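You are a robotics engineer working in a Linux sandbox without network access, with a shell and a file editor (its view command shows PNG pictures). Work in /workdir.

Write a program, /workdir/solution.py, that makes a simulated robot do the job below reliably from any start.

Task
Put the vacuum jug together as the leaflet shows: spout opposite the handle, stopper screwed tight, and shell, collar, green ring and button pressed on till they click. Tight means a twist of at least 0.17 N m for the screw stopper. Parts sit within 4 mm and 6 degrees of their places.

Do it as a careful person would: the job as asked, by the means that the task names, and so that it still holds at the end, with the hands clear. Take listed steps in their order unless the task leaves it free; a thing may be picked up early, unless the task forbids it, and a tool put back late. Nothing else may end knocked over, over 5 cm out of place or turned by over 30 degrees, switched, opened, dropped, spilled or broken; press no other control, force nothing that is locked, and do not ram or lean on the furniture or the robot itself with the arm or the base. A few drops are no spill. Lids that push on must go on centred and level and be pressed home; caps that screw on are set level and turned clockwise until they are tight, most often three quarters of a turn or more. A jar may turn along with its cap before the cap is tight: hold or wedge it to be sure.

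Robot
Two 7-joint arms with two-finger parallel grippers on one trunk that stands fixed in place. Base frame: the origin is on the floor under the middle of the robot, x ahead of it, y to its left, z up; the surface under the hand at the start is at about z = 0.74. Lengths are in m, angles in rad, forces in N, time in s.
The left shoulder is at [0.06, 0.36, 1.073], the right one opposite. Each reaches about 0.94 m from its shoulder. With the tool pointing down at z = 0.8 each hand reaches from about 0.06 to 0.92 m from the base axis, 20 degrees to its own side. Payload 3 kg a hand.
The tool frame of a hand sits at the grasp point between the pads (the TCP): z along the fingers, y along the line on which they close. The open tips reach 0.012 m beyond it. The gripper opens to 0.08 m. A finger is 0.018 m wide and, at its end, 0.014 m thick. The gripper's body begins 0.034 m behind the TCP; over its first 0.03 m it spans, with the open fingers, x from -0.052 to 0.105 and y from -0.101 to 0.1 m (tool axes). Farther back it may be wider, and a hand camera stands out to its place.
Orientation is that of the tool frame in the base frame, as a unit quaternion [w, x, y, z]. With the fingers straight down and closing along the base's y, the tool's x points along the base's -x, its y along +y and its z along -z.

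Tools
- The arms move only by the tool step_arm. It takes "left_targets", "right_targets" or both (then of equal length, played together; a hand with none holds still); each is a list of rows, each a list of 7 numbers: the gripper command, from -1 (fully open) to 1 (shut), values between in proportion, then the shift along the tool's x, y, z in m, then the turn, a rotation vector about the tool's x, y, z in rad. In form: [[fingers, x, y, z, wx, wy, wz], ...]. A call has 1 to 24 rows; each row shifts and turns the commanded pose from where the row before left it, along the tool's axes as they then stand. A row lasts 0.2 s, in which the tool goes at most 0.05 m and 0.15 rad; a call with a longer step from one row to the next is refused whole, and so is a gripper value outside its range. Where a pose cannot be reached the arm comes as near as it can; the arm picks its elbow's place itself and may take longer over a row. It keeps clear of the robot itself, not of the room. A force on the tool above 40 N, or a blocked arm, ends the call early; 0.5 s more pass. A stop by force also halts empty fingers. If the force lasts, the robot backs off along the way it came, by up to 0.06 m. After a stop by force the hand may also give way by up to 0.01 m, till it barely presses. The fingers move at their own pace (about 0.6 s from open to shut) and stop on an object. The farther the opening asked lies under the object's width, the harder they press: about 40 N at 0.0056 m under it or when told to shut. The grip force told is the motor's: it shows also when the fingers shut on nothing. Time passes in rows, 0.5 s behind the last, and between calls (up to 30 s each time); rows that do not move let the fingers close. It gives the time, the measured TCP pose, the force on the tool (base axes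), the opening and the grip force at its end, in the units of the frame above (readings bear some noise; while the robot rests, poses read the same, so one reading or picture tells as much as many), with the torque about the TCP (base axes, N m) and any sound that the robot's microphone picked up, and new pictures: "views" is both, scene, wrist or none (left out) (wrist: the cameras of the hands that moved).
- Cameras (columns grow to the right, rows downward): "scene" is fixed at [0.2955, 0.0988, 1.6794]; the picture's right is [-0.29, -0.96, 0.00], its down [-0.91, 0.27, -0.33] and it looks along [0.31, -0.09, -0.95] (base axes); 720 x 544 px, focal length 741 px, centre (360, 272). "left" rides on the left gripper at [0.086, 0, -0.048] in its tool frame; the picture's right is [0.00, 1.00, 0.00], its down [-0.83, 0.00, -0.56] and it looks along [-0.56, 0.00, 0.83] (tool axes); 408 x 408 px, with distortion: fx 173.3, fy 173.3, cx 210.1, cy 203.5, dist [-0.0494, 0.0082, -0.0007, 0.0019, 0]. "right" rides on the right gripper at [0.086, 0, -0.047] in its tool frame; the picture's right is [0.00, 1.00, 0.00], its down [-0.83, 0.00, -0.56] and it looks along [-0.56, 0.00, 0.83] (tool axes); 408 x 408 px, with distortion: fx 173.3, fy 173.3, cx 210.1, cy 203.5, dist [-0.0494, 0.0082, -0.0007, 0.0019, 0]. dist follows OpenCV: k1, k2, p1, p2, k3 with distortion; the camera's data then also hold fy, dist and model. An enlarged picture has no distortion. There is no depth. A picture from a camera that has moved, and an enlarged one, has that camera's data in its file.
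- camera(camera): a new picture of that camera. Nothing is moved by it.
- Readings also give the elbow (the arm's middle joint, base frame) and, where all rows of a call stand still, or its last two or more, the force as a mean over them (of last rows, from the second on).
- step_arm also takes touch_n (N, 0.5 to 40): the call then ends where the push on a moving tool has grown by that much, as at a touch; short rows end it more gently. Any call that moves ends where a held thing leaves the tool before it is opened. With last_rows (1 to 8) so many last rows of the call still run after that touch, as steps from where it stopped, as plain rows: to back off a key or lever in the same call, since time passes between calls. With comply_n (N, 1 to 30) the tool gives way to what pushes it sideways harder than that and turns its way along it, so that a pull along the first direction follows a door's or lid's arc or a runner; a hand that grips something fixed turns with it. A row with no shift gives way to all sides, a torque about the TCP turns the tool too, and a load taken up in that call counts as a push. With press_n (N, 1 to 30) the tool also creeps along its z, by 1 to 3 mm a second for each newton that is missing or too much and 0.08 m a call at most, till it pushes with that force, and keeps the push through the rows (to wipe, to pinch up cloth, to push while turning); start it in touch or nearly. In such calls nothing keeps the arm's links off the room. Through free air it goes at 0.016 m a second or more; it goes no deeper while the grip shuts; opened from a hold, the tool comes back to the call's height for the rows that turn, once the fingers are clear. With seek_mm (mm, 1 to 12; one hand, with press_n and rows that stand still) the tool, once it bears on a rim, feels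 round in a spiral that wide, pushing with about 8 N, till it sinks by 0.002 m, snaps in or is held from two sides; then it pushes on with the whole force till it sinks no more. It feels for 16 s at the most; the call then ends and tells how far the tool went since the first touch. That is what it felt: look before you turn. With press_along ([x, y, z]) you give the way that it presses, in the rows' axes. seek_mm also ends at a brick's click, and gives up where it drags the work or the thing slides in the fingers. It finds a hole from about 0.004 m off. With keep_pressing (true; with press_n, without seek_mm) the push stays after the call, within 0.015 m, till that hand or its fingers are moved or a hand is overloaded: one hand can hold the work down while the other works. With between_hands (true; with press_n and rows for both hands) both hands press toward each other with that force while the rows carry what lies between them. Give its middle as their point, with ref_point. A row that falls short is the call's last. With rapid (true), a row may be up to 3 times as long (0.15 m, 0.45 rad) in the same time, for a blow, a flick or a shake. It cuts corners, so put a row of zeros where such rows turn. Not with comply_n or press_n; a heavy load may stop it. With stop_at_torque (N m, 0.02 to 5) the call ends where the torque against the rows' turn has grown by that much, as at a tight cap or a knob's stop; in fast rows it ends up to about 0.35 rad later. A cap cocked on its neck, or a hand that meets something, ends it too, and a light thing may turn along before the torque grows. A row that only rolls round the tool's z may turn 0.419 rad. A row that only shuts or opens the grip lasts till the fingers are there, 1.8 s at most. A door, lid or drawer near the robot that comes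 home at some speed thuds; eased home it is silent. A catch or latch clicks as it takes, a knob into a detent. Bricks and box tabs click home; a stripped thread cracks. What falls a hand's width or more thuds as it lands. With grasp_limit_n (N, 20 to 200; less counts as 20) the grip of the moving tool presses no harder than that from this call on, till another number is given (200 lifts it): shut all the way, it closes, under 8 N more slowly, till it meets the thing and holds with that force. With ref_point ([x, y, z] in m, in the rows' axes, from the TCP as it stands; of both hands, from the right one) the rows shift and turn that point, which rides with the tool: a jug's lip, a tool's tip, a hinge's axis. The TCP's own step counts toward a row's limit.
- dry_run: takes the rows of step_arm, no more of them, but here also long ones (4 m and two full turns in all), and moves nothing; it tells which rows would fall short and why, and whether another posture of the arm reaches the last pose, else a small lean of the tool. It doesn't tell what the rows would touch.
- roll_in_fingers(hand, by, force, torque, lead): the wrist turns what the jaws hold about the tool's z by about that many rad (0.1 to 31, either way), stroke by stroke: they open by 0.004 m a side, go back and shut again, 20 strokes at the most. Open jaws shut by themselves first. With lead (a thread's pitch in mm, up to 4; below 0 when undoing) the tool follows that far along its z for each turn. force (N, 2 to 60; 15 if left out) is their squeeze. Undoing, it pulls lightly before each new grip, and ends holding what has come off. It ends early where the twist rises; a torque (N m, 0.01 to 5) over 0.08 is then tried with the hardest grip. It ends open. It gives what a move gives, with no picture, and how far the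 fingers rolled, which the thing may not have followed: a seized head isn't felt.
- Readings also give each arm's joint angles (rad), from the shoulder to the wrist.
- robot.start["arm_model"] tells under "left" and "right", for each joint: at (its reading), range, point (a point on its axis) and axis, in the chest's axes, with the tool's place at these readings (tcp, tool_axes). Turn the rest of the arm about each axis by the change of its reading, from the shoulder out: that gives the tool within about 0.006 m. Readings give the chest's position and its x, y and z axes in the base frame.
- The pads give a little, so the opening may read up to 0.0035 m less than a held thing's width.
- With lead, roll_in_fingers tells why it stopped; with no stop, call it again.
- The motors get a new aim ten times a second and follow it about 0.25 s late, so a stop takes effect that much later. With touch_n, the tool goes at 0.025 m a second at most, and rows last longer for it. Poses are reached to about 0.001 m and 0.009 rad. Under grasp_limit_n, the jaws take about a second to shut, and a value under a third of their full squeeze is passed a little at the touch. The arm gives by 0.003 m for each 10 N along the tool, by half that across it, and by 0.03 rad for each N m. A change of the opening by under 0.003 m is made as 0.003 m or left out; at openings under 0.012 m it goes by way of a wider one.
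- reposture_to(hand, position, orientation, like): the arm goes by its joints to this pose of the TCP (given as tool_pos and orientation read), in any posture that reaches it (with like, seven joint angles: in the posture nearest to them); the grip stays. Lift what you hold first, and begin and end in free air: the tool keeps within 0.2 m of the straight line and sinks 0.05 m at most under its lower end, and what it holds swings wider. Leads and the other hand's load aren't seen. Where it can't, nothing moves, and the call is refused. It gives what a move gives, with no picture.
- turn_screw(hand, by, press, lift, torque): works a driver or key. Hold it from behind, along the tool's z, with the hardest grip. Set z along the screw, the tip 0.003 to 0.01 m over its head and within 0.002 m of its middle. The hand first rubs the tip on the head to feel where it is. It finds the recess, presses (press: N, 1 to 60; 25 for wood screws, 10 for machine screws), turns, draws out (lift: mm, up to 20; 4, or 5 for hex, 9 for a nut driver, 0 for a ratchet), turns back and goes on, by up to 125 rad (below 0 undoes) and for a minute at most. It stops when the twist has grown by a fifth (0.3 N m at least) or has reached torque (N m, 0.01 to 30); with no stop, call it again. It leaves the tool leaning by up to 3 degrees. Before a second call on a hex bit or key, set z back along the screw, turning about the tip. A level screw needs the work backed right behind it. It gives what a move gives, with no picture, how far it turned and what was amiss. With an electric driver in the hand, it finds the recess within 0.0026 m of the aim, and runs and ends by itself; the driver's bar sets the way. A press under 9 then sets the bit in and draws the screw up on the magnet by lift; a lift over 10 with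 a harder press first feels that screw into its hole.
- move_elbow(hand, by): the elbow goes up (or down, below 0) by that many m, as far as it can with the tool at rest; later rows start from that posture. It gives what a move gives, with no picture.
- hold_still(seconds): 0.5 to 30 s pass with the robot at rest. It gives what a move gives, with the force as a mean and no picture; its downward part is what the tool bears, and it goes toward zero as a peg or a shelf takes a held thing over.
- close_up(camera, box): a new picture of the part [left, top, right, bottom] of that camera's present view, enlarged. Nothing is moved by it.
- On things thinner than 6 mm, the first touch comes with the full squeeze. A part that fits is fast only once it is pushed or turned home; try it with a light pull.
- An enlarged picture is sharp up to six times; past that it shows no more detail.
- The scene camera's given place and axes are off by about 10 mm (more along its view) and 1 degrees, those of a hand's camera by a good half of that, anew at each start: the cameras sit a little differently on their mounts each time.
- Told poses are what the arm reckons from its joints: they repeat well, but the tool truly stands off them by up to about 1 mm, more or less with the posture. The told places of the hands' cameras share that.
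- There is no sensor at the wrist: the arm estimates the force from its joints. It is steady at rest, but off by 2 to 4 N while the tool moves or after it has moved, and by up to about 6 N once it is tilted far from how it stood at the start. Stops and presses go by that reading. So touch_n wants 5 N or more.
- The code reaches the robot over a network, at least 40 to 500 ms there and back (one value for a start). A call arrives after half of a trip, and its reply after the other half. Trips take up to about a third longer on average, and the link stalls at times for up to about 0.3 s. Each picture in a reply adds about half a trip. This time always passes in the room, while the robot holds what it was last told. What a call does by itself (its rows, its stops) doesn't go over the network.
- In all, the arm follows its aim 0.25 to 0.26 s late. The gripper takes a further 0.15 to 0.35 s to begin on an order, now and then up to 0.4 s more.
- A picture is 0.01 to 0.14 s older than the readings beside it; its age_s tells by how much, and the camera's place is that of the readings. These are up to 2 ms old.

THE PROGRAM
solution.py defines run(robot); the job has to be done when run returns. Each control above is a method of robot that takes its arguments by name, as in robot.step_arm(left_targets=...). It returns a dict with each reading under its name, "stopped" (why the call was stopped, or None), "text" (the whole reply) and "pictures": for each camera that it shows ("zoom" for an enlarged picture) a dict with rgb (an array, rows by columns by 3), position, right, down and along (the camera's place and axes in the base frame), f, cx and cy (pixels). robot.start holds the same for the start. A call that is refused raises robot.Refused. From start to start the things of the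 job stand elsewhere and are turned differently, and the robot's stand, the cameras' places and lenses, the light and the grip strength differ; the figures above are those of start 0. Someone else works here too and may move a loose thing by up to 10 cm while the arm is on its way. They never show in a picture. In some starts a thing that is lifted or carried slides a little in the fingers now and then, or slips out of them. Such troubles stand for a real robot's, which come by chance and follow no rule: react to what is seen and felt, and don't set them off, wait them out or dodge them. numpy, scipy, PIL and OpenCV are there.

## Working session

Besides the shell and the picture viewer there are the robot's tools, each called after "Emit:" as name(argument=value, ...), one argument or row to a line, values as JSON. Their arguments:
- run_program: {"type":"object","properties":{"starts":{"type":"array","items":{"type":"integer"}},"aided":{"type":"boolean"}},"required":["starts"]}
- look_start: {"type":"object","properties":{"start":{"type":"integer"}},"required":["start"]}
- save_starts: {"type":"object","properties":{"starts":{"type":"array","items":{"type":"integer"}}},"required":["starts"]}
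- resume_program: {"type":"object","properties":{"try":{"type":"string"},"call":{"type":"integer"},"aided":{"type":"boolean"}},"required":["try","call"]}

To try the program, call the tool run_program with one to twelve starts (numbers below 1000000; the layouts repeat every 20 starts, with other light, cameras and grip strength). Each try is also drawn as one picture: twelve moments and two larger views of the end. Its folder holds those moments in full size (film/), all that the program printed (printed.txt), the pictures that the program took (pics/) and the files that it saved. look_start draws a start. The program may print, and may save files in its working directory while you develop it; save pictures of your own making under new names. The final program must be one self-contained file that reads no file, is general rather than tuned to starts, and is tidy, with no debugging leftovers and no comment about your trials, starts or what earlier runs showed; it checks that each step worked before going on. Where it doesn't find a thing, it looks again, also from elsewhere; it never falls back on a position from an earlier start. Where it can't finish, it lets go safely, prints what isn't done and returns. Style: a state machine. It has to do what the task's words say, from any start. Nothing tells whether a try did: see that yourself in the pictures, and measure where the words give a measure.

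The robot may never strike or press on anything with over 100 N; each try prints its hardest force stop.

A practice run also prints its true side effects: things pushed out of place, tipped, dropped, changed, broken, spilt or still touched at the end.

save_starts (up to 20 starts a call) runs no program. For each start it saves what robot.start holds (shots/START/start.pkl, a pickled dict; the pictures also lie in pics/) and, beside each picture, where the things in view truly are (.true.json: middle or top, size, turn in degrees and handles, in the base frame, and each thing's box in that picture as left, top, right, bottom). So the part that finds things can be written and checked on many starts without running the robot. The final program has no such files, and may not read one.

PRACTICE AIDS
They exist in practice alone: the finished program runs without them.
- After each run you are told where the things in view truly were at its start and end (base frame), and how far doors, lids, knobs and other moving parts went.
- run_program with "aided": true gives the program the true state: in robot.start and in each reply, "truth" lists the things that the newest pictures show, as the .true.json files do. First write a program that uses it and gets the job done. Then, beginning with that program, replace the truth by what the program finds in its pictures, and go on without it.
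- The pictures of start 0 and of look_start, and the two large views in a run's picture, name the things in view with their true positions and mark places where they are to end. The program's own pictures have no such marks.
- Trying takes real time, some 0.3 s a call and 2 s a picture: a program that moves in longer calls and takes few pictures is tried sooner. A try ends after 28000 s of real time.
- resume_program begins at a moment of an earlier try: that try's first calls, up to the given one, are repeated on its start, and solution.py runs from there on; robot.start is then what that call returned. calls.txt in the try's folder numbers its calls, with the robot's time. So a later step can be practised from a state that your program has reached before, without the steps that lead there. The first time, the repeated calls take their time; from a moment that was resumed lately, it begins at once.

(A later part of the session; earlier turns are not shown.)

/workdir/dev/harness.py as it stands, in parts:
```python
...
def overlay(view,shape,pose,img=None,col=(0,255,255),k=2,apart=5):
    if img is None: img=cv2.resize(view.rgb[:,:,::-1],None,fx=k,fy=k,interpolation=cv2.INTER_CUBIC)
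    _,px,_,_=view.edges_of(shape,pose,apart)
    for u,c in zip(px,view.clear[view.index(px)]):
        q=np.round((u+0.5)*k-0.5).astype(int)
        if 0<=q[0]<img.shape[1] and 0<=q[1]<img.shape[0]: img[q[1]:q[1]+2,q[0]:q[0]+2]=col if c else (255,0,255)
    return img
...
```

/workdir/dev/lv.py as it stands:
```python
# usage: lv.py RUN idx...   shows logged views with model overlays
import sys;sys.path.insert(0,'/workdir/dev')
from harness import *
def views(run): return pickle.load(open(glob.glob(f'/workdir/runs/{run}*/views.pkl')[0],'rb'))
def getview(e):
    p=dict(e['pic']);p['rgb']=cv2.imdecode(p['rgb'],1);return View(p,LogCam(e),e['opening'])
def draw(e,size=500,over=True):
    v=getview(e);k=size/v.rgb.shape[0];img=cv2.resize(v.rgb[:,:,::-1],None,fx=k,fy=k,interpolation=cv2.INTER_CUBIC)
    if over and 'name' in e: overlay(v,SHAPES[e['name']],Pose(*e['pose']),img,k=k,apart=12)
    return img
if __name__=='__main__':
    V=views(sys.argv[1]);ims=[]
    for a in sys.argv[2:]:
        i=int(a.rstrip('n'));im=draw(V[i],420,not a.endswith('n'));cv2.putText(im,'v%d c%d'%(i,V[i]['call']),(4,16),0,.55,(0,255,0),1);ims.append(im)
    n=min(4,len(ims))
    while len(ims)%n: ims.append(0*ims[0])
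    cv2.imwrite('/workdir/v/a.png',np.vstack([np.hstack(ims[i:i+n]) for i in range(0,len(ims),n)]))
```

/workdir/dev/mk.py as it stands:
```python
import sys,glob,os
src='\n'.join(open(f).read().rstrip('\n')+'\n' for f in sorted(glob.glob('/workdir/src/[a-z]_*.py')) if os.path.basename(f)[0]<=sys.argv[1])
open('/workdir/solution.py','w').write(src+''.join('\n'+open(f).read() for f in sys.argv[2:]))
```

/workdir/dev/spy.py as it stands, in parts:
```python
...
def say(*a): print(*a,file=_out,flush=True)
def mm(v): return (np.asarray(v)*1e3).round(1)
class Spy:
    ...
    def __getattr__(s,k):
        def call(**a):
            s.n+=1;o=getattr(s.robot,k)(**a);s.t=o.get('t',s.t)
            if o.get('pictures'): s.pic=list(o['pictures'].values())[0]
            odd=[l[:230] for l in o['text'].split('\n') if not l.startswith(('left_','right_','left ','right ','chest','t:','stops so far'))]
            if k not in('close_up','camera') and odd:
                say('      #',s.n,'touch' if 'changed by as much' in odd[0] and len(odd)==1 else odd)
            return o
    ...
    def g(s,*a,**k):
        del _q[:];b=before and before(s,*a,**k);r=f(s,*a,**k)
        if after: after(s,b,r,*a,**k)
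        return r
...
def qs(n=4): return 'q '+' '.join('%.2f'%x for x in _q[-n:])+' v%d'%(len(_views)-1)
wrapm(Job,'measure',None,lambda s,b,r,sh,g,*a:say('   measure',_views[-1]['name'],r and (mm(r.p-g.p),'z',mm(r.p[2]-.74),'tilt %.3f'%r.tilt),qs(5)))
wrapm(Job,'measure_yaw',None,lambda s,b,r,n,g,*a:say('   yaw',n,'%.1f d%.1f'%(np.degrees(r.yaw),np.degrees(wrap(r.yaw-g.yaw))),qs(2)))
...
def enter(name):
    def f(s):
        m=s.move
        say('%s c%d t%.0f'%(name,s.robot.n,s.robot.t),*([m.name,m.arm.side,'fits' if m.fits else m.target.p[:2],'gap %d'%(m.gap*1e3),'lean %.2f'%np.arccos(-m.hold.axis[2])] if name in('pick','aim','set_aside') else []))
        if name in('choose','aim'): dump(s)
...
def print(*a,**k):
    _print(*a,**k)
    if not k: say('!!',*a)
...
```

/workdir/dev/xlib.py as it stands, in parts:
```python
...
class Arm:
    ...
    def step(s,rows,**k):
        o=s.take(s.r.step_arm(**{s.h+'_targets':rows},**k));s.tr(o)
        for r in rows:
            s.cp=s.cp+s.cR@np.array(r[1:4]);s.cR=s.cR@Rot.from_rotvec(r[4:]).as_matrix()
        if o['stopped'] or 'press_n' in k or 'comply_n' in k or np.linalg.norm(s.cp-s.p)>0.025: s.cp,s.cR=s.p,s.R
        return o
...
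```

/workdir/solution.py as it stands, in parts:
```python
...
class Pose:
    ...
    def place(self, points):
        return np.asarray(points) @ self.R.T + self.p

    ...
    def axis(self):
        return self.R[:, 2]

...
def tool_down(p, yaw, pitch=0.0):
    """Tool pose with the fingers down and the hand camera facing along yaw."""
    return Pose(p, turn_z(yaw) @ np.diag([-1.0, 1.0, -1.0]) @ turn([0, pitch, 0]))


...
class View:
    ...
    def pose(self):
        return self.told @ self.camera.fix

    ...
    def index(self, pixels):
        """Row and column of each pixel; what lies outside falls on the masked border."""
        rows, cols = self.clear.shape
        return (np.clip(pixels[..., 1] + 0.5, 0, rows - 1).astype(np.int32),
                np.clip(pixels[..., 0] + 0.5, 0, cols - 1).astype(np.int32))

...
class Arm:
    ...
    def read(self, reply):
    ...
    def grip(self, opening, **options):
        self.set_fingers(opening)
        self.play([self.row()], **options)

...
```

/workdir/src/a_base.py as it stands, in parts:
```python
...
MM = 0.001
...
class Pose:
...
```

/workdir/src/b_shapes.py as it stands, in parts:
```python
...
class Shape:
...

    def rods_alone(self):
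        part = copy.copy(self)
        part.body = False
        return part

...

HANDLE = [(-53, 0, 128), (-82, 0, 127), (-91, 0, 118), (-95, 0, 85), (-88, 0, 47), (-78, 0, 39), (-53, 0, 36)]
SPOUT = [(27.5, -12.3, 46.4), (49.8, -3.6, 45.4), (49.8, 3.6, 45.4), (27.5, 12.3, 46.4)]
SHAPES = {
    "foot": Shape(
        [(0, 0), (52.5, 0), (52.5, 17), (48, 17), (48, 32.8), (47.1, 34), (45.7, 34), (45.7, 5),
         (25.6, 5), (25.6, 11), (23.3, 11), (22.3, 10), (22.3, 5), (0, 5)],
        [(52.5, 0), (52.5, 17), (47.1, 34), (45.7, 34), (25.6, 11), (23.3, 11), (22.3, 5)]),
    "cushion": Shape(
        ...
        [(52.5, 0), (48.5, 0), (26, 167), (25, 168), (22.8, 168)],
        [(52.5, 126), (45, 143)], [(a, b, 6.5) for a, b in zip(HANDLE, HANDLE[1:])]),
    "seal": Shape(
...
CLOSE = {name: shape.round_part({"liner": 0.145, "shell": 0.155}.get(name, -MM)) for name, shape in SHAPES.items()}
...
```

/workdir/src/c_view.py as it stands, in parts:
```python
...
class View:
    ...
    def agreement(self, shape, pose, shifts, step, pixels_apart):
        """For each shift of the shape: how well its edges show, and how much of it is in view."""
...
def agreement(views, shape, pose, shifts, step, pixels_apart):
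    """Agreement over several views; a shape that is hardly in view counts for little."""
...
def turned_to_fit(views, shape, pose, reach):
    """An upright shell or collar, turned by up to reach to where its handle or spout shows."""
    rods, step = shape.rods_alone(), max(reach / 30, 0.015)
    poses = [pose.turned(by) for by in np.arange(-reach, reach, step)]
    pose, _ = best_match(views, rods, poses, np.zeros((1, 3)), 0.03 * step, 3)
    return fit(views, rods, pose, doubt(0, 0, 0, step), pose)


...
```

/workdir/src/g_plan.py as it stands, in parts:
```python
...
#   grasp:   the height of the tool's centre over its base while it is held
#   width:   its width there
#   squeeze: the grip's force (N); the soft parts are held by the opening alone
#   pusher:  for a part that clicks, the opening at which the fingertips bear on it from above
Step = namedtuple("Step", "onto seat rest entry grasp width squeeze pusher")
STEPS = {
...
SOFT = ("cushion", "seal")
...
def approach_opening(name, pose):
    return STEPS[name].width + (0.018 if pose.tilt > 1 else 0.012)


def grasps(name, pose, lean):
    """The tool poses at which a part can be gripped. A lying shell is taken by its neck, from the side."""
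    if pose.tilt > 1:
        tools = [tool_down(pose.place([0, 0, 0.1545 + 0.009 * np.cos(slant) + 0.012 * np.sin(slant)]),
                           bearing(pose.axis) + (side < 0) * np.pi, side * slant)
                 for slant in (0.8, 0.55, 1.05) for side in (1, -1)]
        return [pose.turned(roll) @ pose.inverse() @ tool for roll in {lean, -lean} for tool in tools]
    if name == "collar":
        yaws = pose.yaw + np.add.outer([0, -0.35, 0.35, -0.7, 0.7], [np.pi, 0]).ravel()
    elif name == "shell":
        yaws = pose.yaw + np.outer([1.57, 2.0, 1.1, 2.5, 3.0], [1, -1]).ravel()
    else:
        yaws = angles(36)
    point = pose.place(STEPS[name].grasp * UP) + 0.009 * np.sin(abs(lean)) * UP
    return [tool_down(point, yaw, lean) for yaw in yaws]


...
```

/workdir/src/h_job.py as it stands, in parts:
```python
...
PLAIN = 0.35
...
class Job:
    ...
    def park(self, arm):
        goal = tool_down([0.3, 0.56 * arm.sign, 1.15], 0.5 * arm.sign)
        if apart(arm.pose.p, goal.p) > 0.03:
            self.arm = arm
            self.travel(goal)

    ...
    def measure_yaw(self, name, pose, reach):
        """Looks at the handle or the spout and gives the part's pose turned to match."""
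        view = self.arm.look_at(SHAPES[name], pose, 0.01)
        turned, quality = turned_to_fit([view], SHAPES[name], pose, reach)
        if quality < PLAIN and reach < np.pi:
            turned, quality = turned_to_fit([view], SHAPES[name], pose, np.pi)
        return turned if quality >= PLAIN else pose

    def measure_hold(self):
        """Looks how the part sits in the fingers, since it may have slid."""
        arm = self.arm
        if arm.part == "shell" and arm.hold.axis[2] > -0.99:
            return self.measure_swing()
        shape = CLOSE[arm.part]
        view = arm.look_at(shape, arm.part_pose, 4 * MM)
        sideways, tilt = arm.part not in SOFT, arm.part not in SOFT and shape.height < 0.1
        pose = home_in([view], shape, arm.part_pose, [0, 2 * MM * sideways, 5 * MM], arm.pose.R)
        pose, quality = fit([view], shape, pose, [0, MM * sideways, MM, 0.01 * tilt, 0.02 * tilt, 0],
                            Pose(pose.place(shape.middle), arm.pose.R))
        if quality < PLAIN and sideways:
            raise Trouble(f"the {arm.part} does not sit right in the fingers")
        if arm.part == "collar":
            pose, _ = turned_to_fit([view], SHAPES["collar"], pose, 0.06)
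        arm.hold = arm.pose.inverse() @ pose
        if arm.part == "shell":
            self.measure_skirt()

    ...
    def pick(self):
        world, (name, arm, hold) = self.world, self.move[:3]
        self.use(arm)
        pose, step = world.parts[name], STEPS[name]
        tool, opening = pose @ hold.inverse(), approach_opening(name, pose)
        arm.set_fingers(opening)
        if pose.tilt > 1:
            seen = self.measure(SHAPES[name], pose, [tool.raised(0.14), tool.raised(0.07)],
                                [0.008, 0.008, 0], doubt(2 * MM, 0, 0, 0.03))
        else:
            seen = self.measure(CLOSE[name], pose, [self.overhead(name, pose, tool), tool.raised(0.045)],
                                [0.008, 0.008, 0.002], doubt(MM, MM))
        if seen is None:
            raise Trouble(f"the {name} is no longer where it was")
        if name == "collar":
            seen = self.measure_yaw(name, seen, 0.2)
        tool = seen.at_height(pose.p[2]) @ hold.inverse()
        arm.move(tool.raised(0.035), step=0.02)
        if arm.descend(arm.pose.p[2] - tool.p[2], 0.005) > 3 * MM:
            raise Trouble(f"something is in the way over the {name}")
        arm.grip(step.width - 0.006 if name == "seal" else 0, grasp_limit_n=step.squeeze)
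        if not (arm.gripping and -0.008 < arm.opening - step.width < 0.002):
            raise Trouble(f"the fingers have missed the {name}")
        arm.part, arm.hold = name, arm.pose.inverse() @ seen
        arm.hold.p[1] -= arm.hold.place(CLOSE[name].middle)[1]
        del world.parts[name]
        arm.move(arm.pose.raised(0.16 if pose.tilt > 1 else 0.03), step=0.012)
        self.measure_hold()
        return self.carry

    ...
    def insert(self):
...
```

View /workdir/v/a.png

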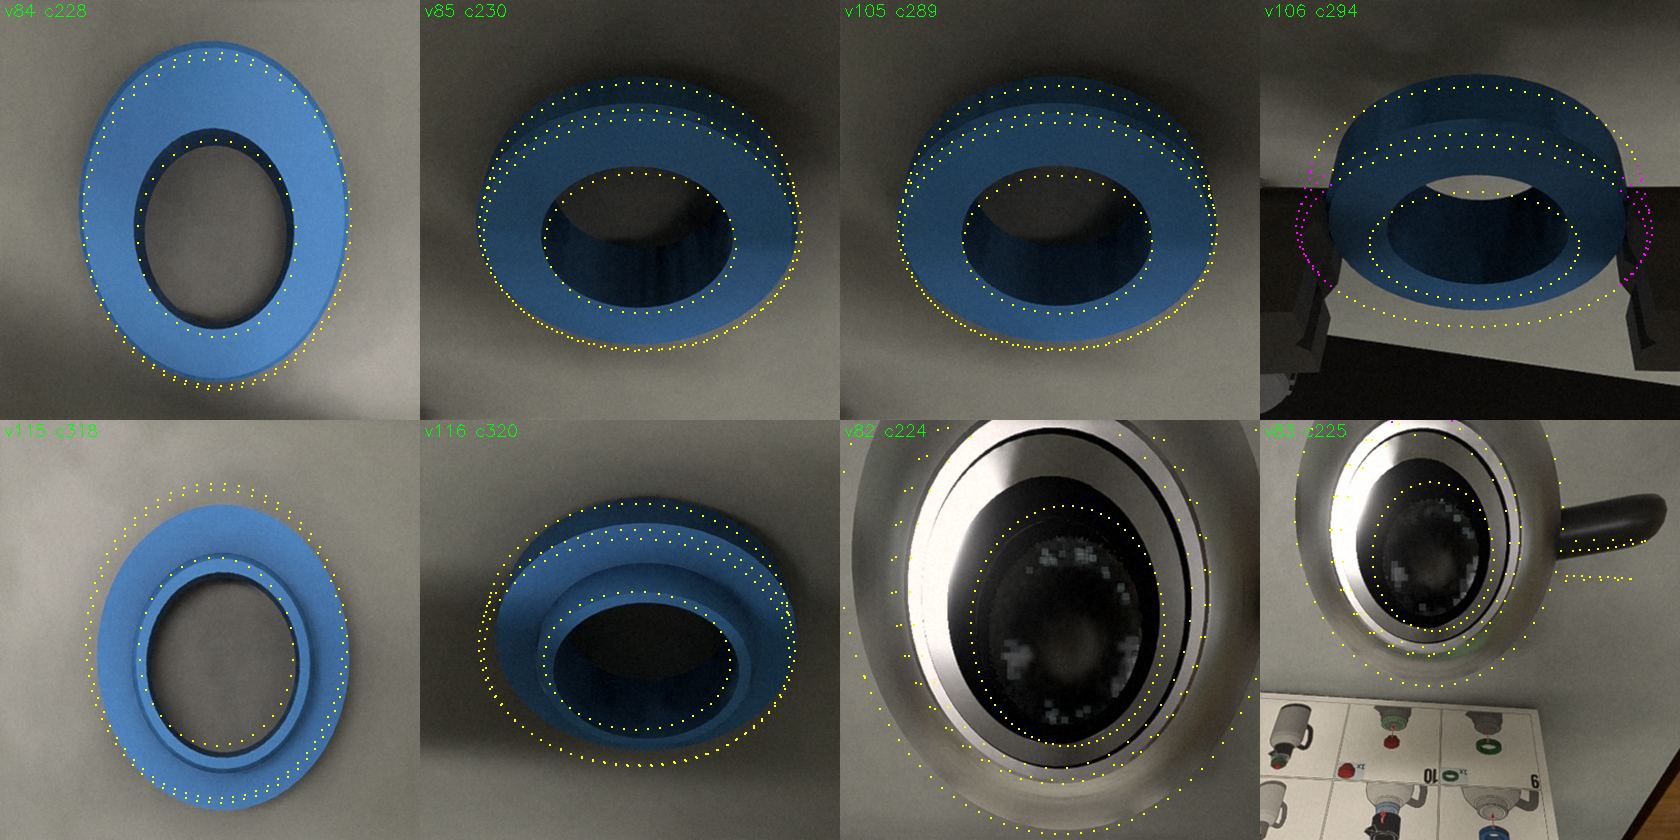

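```bash
cd /workdir && grep -h "creep" runs/01[1-8]*/printed.txt | head -30 | cut -c1-260; python3 - <<'E'
import sys;sys.path.insert(0,'dev')
from lv import *
ims=[]
for run,i in (('026_start40',83),('026_start41',104)):
    V=views(run);e=V[i];v=getview(e);P=Pose(*e['pose'])
    T,q=turned_to_fit([v],SHAPES['shell'],P,0.5);print(np.degrees(T.yaw),q)
    k=800/v.rgb.shape[0];img=cv2.resize(v.rgb[:,:,::-1],None,fx=k,fy=k);ims.append(overlay(v,SHAPES['shell'].rods_alone(),T,img,k=k,apart=3))
cv2.imwrite('v/a.png',np.hstack(ims))
E
```

```text
   creep 5.8:1.6 4.0:2.8 3.9:7.1 xy [-0.18 -0.06] F [-2.2  3.5  7.1] w 0.0406
   creep 2.3:-0.2 -0.2:2.8 -0.3:4.9 -0.7:9.5 xy [-0.5  -0.85] F [-1.9 -0.1  9.5] w 0.0425
   creep 5.8:0.7 5.3:4.6 4.2:6.4 xy [0.02 0.44] F [-2.2  2.3  6.4] w 0.0411
   creep 2.5:0.1 1.0:1.3 0.6:5.5 xy [1.02 0.35] F [ 0.  -0.1  5.5] w 0.0428
    J.use(arm);J.pick(arm,'cushion',force=20);p,yaw=J.over(arm);J.creep(arm,p,yaw,0.008,5);J.fitted.append(J.release(arm,0.006))
   creep 6.1:1.4 4.8:1.9 3.2:1.9 1.7:1.8 0.7:0.3 0.5:5.3 xy [ 0.33 -0.12] F [1.1 3.5 5.3] w 0.0410
   creep 2.7:0.1 1.0:1.4 0.1:3.3 xy [ 0.02 -0.46] F [-0.4  1.6  3.3] w 0.0425
   creep 17.0:0.9 14.0:1.5 12.6:0.7 10.2:0.4 8.8:2.1 6.2:-0.1 4.6:1.0 2.7:1.7 0.8:1.1 0.6:6.1 0.5:10.4 0.5:15.1 0.4:19.1 -0.0:21.0 -1.1:23.9 -2.1:25.0 -2.6:28.3 -2.7:31.7 [-6.2  5.9 31.7]
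   creep 6.9:0.1 5.4:-0.4 3.6:0.1 2.2:0.1 0.7:-0.1 0.1:0.7 0.0:4.1 xy [-0.1   0.32] F [-1.   1.3  4.1] w 0.0411
   creep 3.6:0.3 1.6:0.7 -0.3:1.6 -0.6:5.3 xy [ 0.27 -0.01] F [-1.4 -0.7  5.3] w 0.0428
   creep 17.6:0.4 15.3:1.2 13.0:0.7 11.1:1.1 8.9:-0.2 7.1:-0.5 5.3:-1.9 3.5:-1.9 1.3:-0.9 0.8:3.9 0.5:7.6 0.4:11.9 0.3:16.0 -0.1:18.5 -1.7:21.4 -2.1:24.6 -2.5:23.3 -2.8:32.7 [-4.3  4.2 32.7]
   creep 7.0:0.2 5.6:-0.2 4.3:-0.4 3.0:0.2 0.6:0.9 0.0:1.2 -0.3:4.6 -0.4:7.7 -0.4:9.7 -0.5:13.3 xy [ 1.16 -0.39] F [ 1.9 -0.2 13.3] w 0.0258
   creep 21.6:1.6 19.5:1.6 17.5:1.1 16.0:1.2 13.4:1.0 11.4:0.2 9.4:0.4 7.3:0.0 5.4:0.7 4.0:0.0 2.0:1.5 -0.4:1.4 -0.9:4.4 -1.2:7.6 -1.4:11.3 -1.8:15.4 -1.9:18.6 -1.9:24.9 -2.0:26.9 -1.9:31.4 xy [ 1.71 -2.09] F [-6.3  2.8 31.4] w 0.0000
   creep 22.3:1.7 19.9:0.4 17.9:0.9 16.9:0.5 14.3:0.9 12.7:0.1 10.2:0.9 8.0:0.3 6.2:0.6 3.9:0.9 1.9:1.3 0.0:-0.1 -1.4:0.7 -3.4:0.4 -5.5:-0.2 -7.3:-0.1 -9.4:0.4 -11.4:0.7 -13.3:1.6 -15.6:0.8 -17.6:0.9 -19.7:0.7 -21.9:0.5 -23.9:1.6 -26.1:1.6 xy [-0.39  0.46] F [
   creep 21.7:-0.5 20.4:-1.2 19.0:1.0 18.1:3.8 17.2:8.1 16.5:9.5 15.8:14.9 15.6:16.2 15.6:19.8 15.1:26.8 14.6:28.0 14.5:30.7 xy [ 1.77 -2.61] F [-6.1 -0.5 30.7] w 0.0099
   creep 56.3:0.7 53.0:0.8 50.5:-0.3 47.5:-0.3 43.9:0.8 41.3:1.0 38.2:1.0 35.3:1.2 32.0:0.7 29.0:0.9 26.0:2.1 23.1:2.1 19.9:0.8 17.5:1.5 14.3:0.8 10.9:1.1 8.6:1.8 5.3:1.5 2.5:0.5 -0.6:0.1 -3.6:0.7 -7.0:1.4 -9.9:1.0 -12.8:0.7 xy [-0.1   0.07] F [-1.1  0.4  0.7]
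   creep 22.6:0.1 21.1:-1.0 19.4:-1.0 17.2:-1.1 15.0:-2.7 12.8:-3.1 10.8:-2.3 9.3:-2.0 6.7:-1.1 4.8:-2.1 2.6:-2.1 1.3:-1.8 -1.6:-1.6 -2.7:-1.6 -4.9:-1.9 -7.4:-2.4 -8.6:-2.1 -11.0:-0.7 xy [-0.01 -0.48] F [-2.3  1.8 -0.7] w 0.0503
   creep 6.4:0.4 4.7:1.1 3.2:0.2 1.7:2.0 0.1:1.5 -0.1:3.2 xy [0.07 0.06] F [0.  0.5 3.2] w 0.0410
   creep 2.6:-1.0 0.8:0.9 -0.2:0.2 -0.5:3.5 xy [ 0.2 -0.7] F [-0.8  0.7  3.5] w 0.0425
   creep 6.4:0.1 4.6:-1.2 3.3:-0.6 1.9:-0.3 0.1:-0.4 -0.6:2.1 -0.7:5.0 xy [-0.38  0.29] F [0.7 1.9 5. ] w 0.0406
   creep 2.1:-0.8 0.9:-0.9 0.4:2.6 0.2:5.3 xy [-0.28  0.26] F [-0.9 -0.2  5.3] w 0.0438
   creep 6.4:2.1 5.2:1.3 3.8:1.8 2.5:1.4 0.4:2.0 0.0:3.5 xy [ 0.29 -0.05] F [-1.9 -0.6  3.5] w 0.0406
   creep 2.3:1.1 0.4:1.2 0.2:2.8 -0.1:5.3 xy [-0.22 -0.86] F [-0.2  0.5  5.3] w 0.0425
   creep 7.2:0.7 5.5:0.1 4.0:0.4 2.4:0.1 1.1:0.4 0.4:3.1 xy [ 0.18 -0.6 ] F [-0.7 -0.3  3.1] w 0.0410
   creep 2.4:-0.3 0.8:-1.1 -0.3:1.7 -0.5:4.7 xy [ 0.21 -0.03] F [0.5 0.2 4.7] w 0.0425
   creep 16.9:-0.3 16.4:2.3 16.2:7.7 15.9:10.9 [-1.8  2.  10.9]
   creep 6.8:0.0 5.5:0.7 4.2:1.5 2.2:0.7 1.7:1.2 -0.1:1.6 -1.6:2.5 -2.1:5.2 xy [0.01 0.56] F [-0.4 -0.6  5.2] w 0.0425
   creep 21.6:0.3 20.3:-0.3 17.8:-0.4 15.8:0.1 14.2:-0.2 12.0:-0.2 9.7:0.0 8.2:0.4 5.9:0.7 3.8:0.5 2.2:0.2 0.2:0.0 -0.2:3.4 -0.3:9.1 -0.3:11.5 -0.7:15.6 -2.4:18.7 -2.4:20.5 -2.4:25.7 -2.4:30.6 xy [1.75 1.01] F [-3.1 -7.1 30.6] w 0.0597
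   creep 76.2:0.6 71.6:0.9 67.8:0.7 64.2:0.2 59.3:0.4 55.8:0.9 51.8:1.5 48.4:1.4 43.8:0.6 39.9:0.6 36.5:0.9 31.8:1.7 28.1:2.0 23.9:1.1 19.6:0.7 15.3:1.2 12.6:0.7 7.6:0.5 3.8:1.5 3.6:7.8 xy [0.26 0.37] F [ 0.  -1.1  7.8] w 0.0066
   creep 22.5:0.3 20.5:0.6 18.5:1.2 15.9:0.3 14.4:0.4 12.2:0.5 10.7:0.3 8.8:0.1 6.8:0.5 4.4:0.8 3.2:5.3 3.1:8.6 xy [ 0.29 -0.31] F [-0.3 -2.7  8.6] w 0.0511
-83.50002783725262 0.29932508462570234
-51.40322237897035 0.31449206903000315
```

View /workdir/v/a.png

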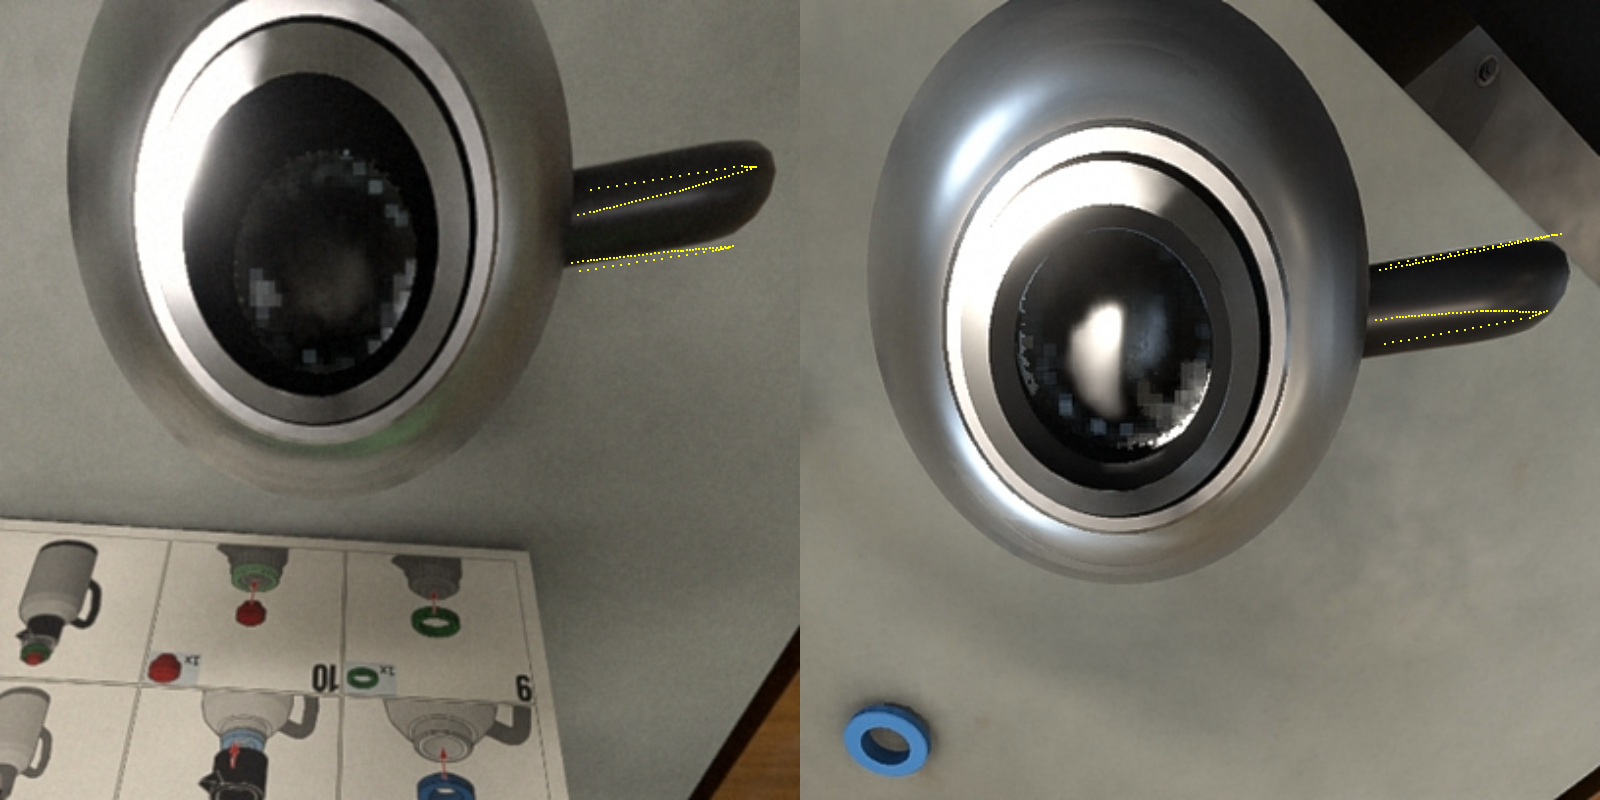

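```bash
cd /workdir && python3 - <<'E'
import sys;sys.path.insert(0,'dev')
from lv import *
ims=[]
for run,i in (('026_start40',83),('026_start41',104)):
    V=views(run);e=V[i];v=getview(e);P=Pose(*e['pose'])
    for w in (7,7.5,8,8.5,9,9.5):
        sh=copy.copy(SHAPES['shell']);sh.rods=[(np.array([-55,0,128])*MM,np.array([-86,0,127])*MM,w*MM)]
        T,q=turned_to_fit([v],sh,P,0.5);print(w,'%.2f %.2f'%(np.degrees(T.yaw),q), '%.2f'%agreement([v],sh.rods_alone(),T,np.zeros((1,3)),0.0003,3)[0])
    sh.rods=[(np.array([-55,0,128])*MM,np.array([-86,0,127])*MM,8*MM)];T,q=turned_to_fit([v],sh,P,0.5)
    k=800/v.rgb.shape[0];img=cv2.resize(v.rgb[:,:,::-1],None,fx=k,fy=k);ims.append(overlay(v,sh.rods_alone(),T,img,k=k,apart=3))
V=views('026_start41');ims2=[draw(V[i],800) for i in (62,83)]
cv2.imwrite('v/a.png',np.vstack([np.hstack(ims),np.hstack(ims2)]))
E
```

```text
7 -81.96 0.60 0.56
7.5 -81.35 0.65 0.71
8 -81.48 0.48 0.64
8.5 -80.75 0.39 0.39
9 -80.39 0.35 0.39
9.5 -79.98 0.27 0.39
7 -51.83 0.40 0.54
7.5 -52.31 0.62 0.74
8 -52.48 0.67 0.68
8.5 -51.83 0.37 0.37
9 -51.40 0.33 0.38
9.5 -51.03 0.36 0.37
```

View /workdir/v/a.png

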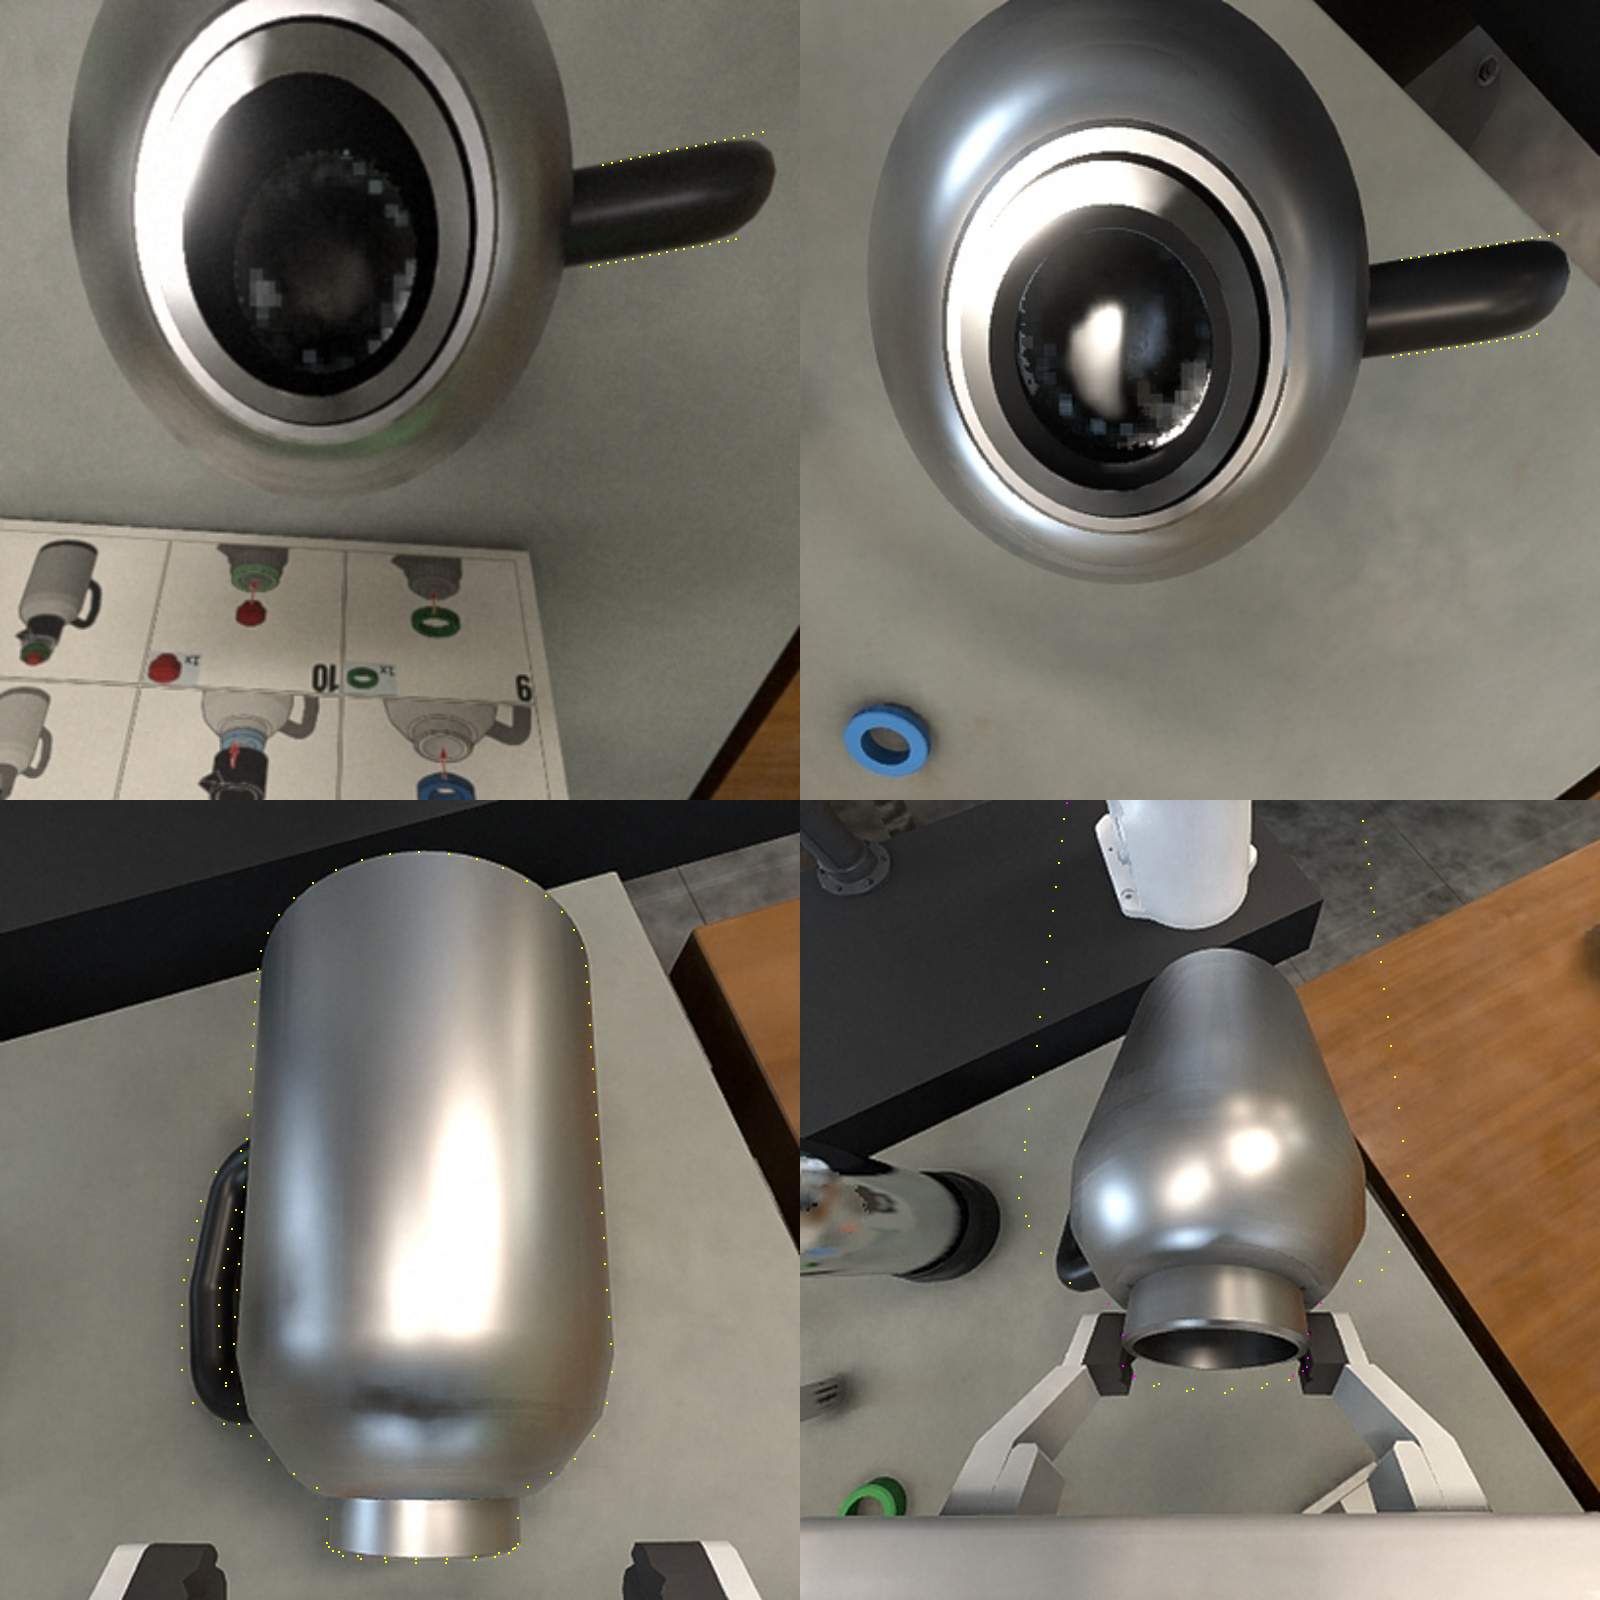

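```bash
cd /workdir && for d in runs/*; do n=$(wc -l < $d/calls.txt); [ $n -gt 700 ] && echo $d $n && tail -2 $d/calls.txt && tail -4 $d/printed.txt | cut -c1-300; done
python3 - <<'E'
import re
def sub(f,a,b,n=1):
    s=open(f).read();assert a in s,(f,a);open(f,'w').write(s.replace(a,b) if n==0 else s.replace(a,b,n))
B,G,H='src/b_shapes.py','src/g_plan.py','src/h_job.py'
sub(B,'HANDLE = [(-53, 0, 128), (-82, 0, 127), (-91, 0, 118), (-95, 0, 85), (-88, 0, 47), (-78, 0, 39), (-53, 0, 36)]','HANDLE = [(-53, 0, 128), (-81, 0, 127), (-90, 0, 118), (-93, 0, 85), (-87, 0, 47), (-77, 0, 39), (-53, 0, 36)]')
sub(B,'(a, b, 6.5)','(a, b, 7.5)')
sub(B,'''    def rods_alone(self):
        part = copy.copy(self)
        part.body = False
''','''    def rods_alone(self, count=None):
        part = copy.copy(self)
        part.body, part.rods = False, self.rods[:count]
''')
sub(B,'SKIRT = ','POINTERS = {"shell": SHAPES["shell"].rods_alone(1), "collar": SHAPES["collar"].rods_alone()}\nSKIRT = ')
sub(G,'''#   width:   its width there
#   squeeze: the grip's force (N); the soft parts are held by the opening alone
''','''#   side:    how far beside its axis that is; the seal is taken by its wall, so that it stays round
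#   width:   its width there
#   squeeze: the grip's force (N)
''')
s=open(G).read()
a=s.index('Step = namedtuple');b=s.index('LEANS =')
s=s[:a]+'''Step = namedtuple("Step", "onto seat rest entry grasp side width squeeze pusher")
STEPS = {
    "cushion": Step("foot", 0.005, 0.0, 0.006, 0.019, 0.0, 0.0432, 20, None),
    "liner": Step("foot", 0.021, 0.0, 0.013, 0.157, 0.0, 0.044, 40, None),
    "shell": Step("liner", 0.016, 0.001, 0.018, 0.1675, 0.0, 0.052, 200, 0.056),
    "seal": Step("liner", 0.179, 0.0, 0.006, 0.0185, 0.018, 0.0132, 20, None),
    "collar": Step("seal", 0.170, 0.001, 0.023, 0.036, 0.0, 0.06, 200, 0.04),
    "basket": Step("collar", 0.143, 0.004, 0.075, 0.084, 0.0, 0.008, 20, None),
    "stopper": Step("collar", 0.198, 0.006, 0.028, 0.034, 0.0, 0.0512, 200, None),
    "ring": Step("stopper", 0.234, 0.001, 0.008, 0.0145, 0.0, 0.047, 200, 0.03),
    "button": Step("stopper", 0.233, 0.001, 0.009, 0.0245, 0.0, 0.028, 200, 0.0),
}
'''+s[b:]
open(G,'w').write(s)
sub(G,'(0.018 if pose.tilt > 1 else 0.012)','(0.018 if pose.tilt > 1 else 0.009 if STEPS[name].side else 0.012)')
sub(G,'return [tool_down(point, yaw, lean) for yaw in yaws]','''sides = {STEPS[name].side, -STEPS[name].side}
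    return [tool_down(point, yaw, lean) @ Pose([0, side, 0]) for yaw in yaws for side in sides]''')
sub(H,'''        turned, quality = turned_to_fit([view], SHAPES[name], pose, reach)
        if quality < PLAIN and reach < np.pi:
            turned, quality = turned_to_fit([view], SHAPES[name], pose, np.pi)''','''        turned, quality = turned_to_fit([view], POINTERS[name], pose, reach)
        if quality < PLAIN and reach < np.pi:
            turned, quality = turned_to_fit([view], POINTERS[name], pose, np.pi)''')
sub(H,'sideways, tilt = arm.part not in SOFT, arm.part not in SOFT and shape.height < 0.1','sideways = arm.part != "cushion"\n        tilt = sideways and shape.height < 0.1')
sub(H,'arm.grip(step.width - 0.006 if name == "seal" else 0, grasp_limit_n=step.squeeze)','arm.grip(0, grasp_limit_n=step.squeeze)')
sub(H,'arm.hold.p[1] -= arm.hold.place(CLOSE[name].middle)[1]','arm.hold.p[1] += hold.place(CLOSE[name].middle)[1] - arm.hold.place(CLOSE[name].middle)[1]')
sub(H,'tool_down([0.3, 0.56 * arm.sign, 1.15], 0.5 * arm.sign)','tool_down([0.45, 0.6 * arm.sign, 1.2], 0.5 * arm.sign)')
S='dev/spy.py'
sub(S,"say('      #',s.n,'touch' if 'changed by as much' in odd[0] and len(odd)==1 else odd)","h='left' if 'left_targets' in a else 'right';say('      #',s.n,'touch' if 'changed by as much' in odd[0] and len(odd)==1 else [x.replace('; the commanded pose is now the measured one','') for x in odd],'z%.1f F%.1f w%.1f'%(o[h+'_tool_pos'][2]*1e3-740,o[h+'_force'][2],o[h+'_grip_width']*1e3))")
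sub(S,"np.arccos(-m.hold.axis[2])","np.arccos(min(1,-m.hold.axis[2]))")
sub(S,"r and (mm(r.p-g.p),'z',mm(r.p[2]-.74),'tilt %.3f'%r.tilt)","r and '%s z%.1f tilt %.3f'%(mm(r.p-g.p),r.p[2]*1e3-740,r.tilt)")
E
python3 dev/mk.py h dev/spy.py; python3 -c "import ast;ast.parse(open('solution.py').read())"
```

```text
runs/016_start1 1195
1194 1596.0 s step_arm
1195 1596.5 s close_up
   both [-1.29 -0.5  -0.89] z 51.61 q 0.10
pick shell left yaw -1.57 gap -1.002 call 1191
   top shell [-1.81  3.62  0.02] q 0.14 h 0.092
   both [-0.82 -0.77 -1.66] z 50.84 q 0.11
```

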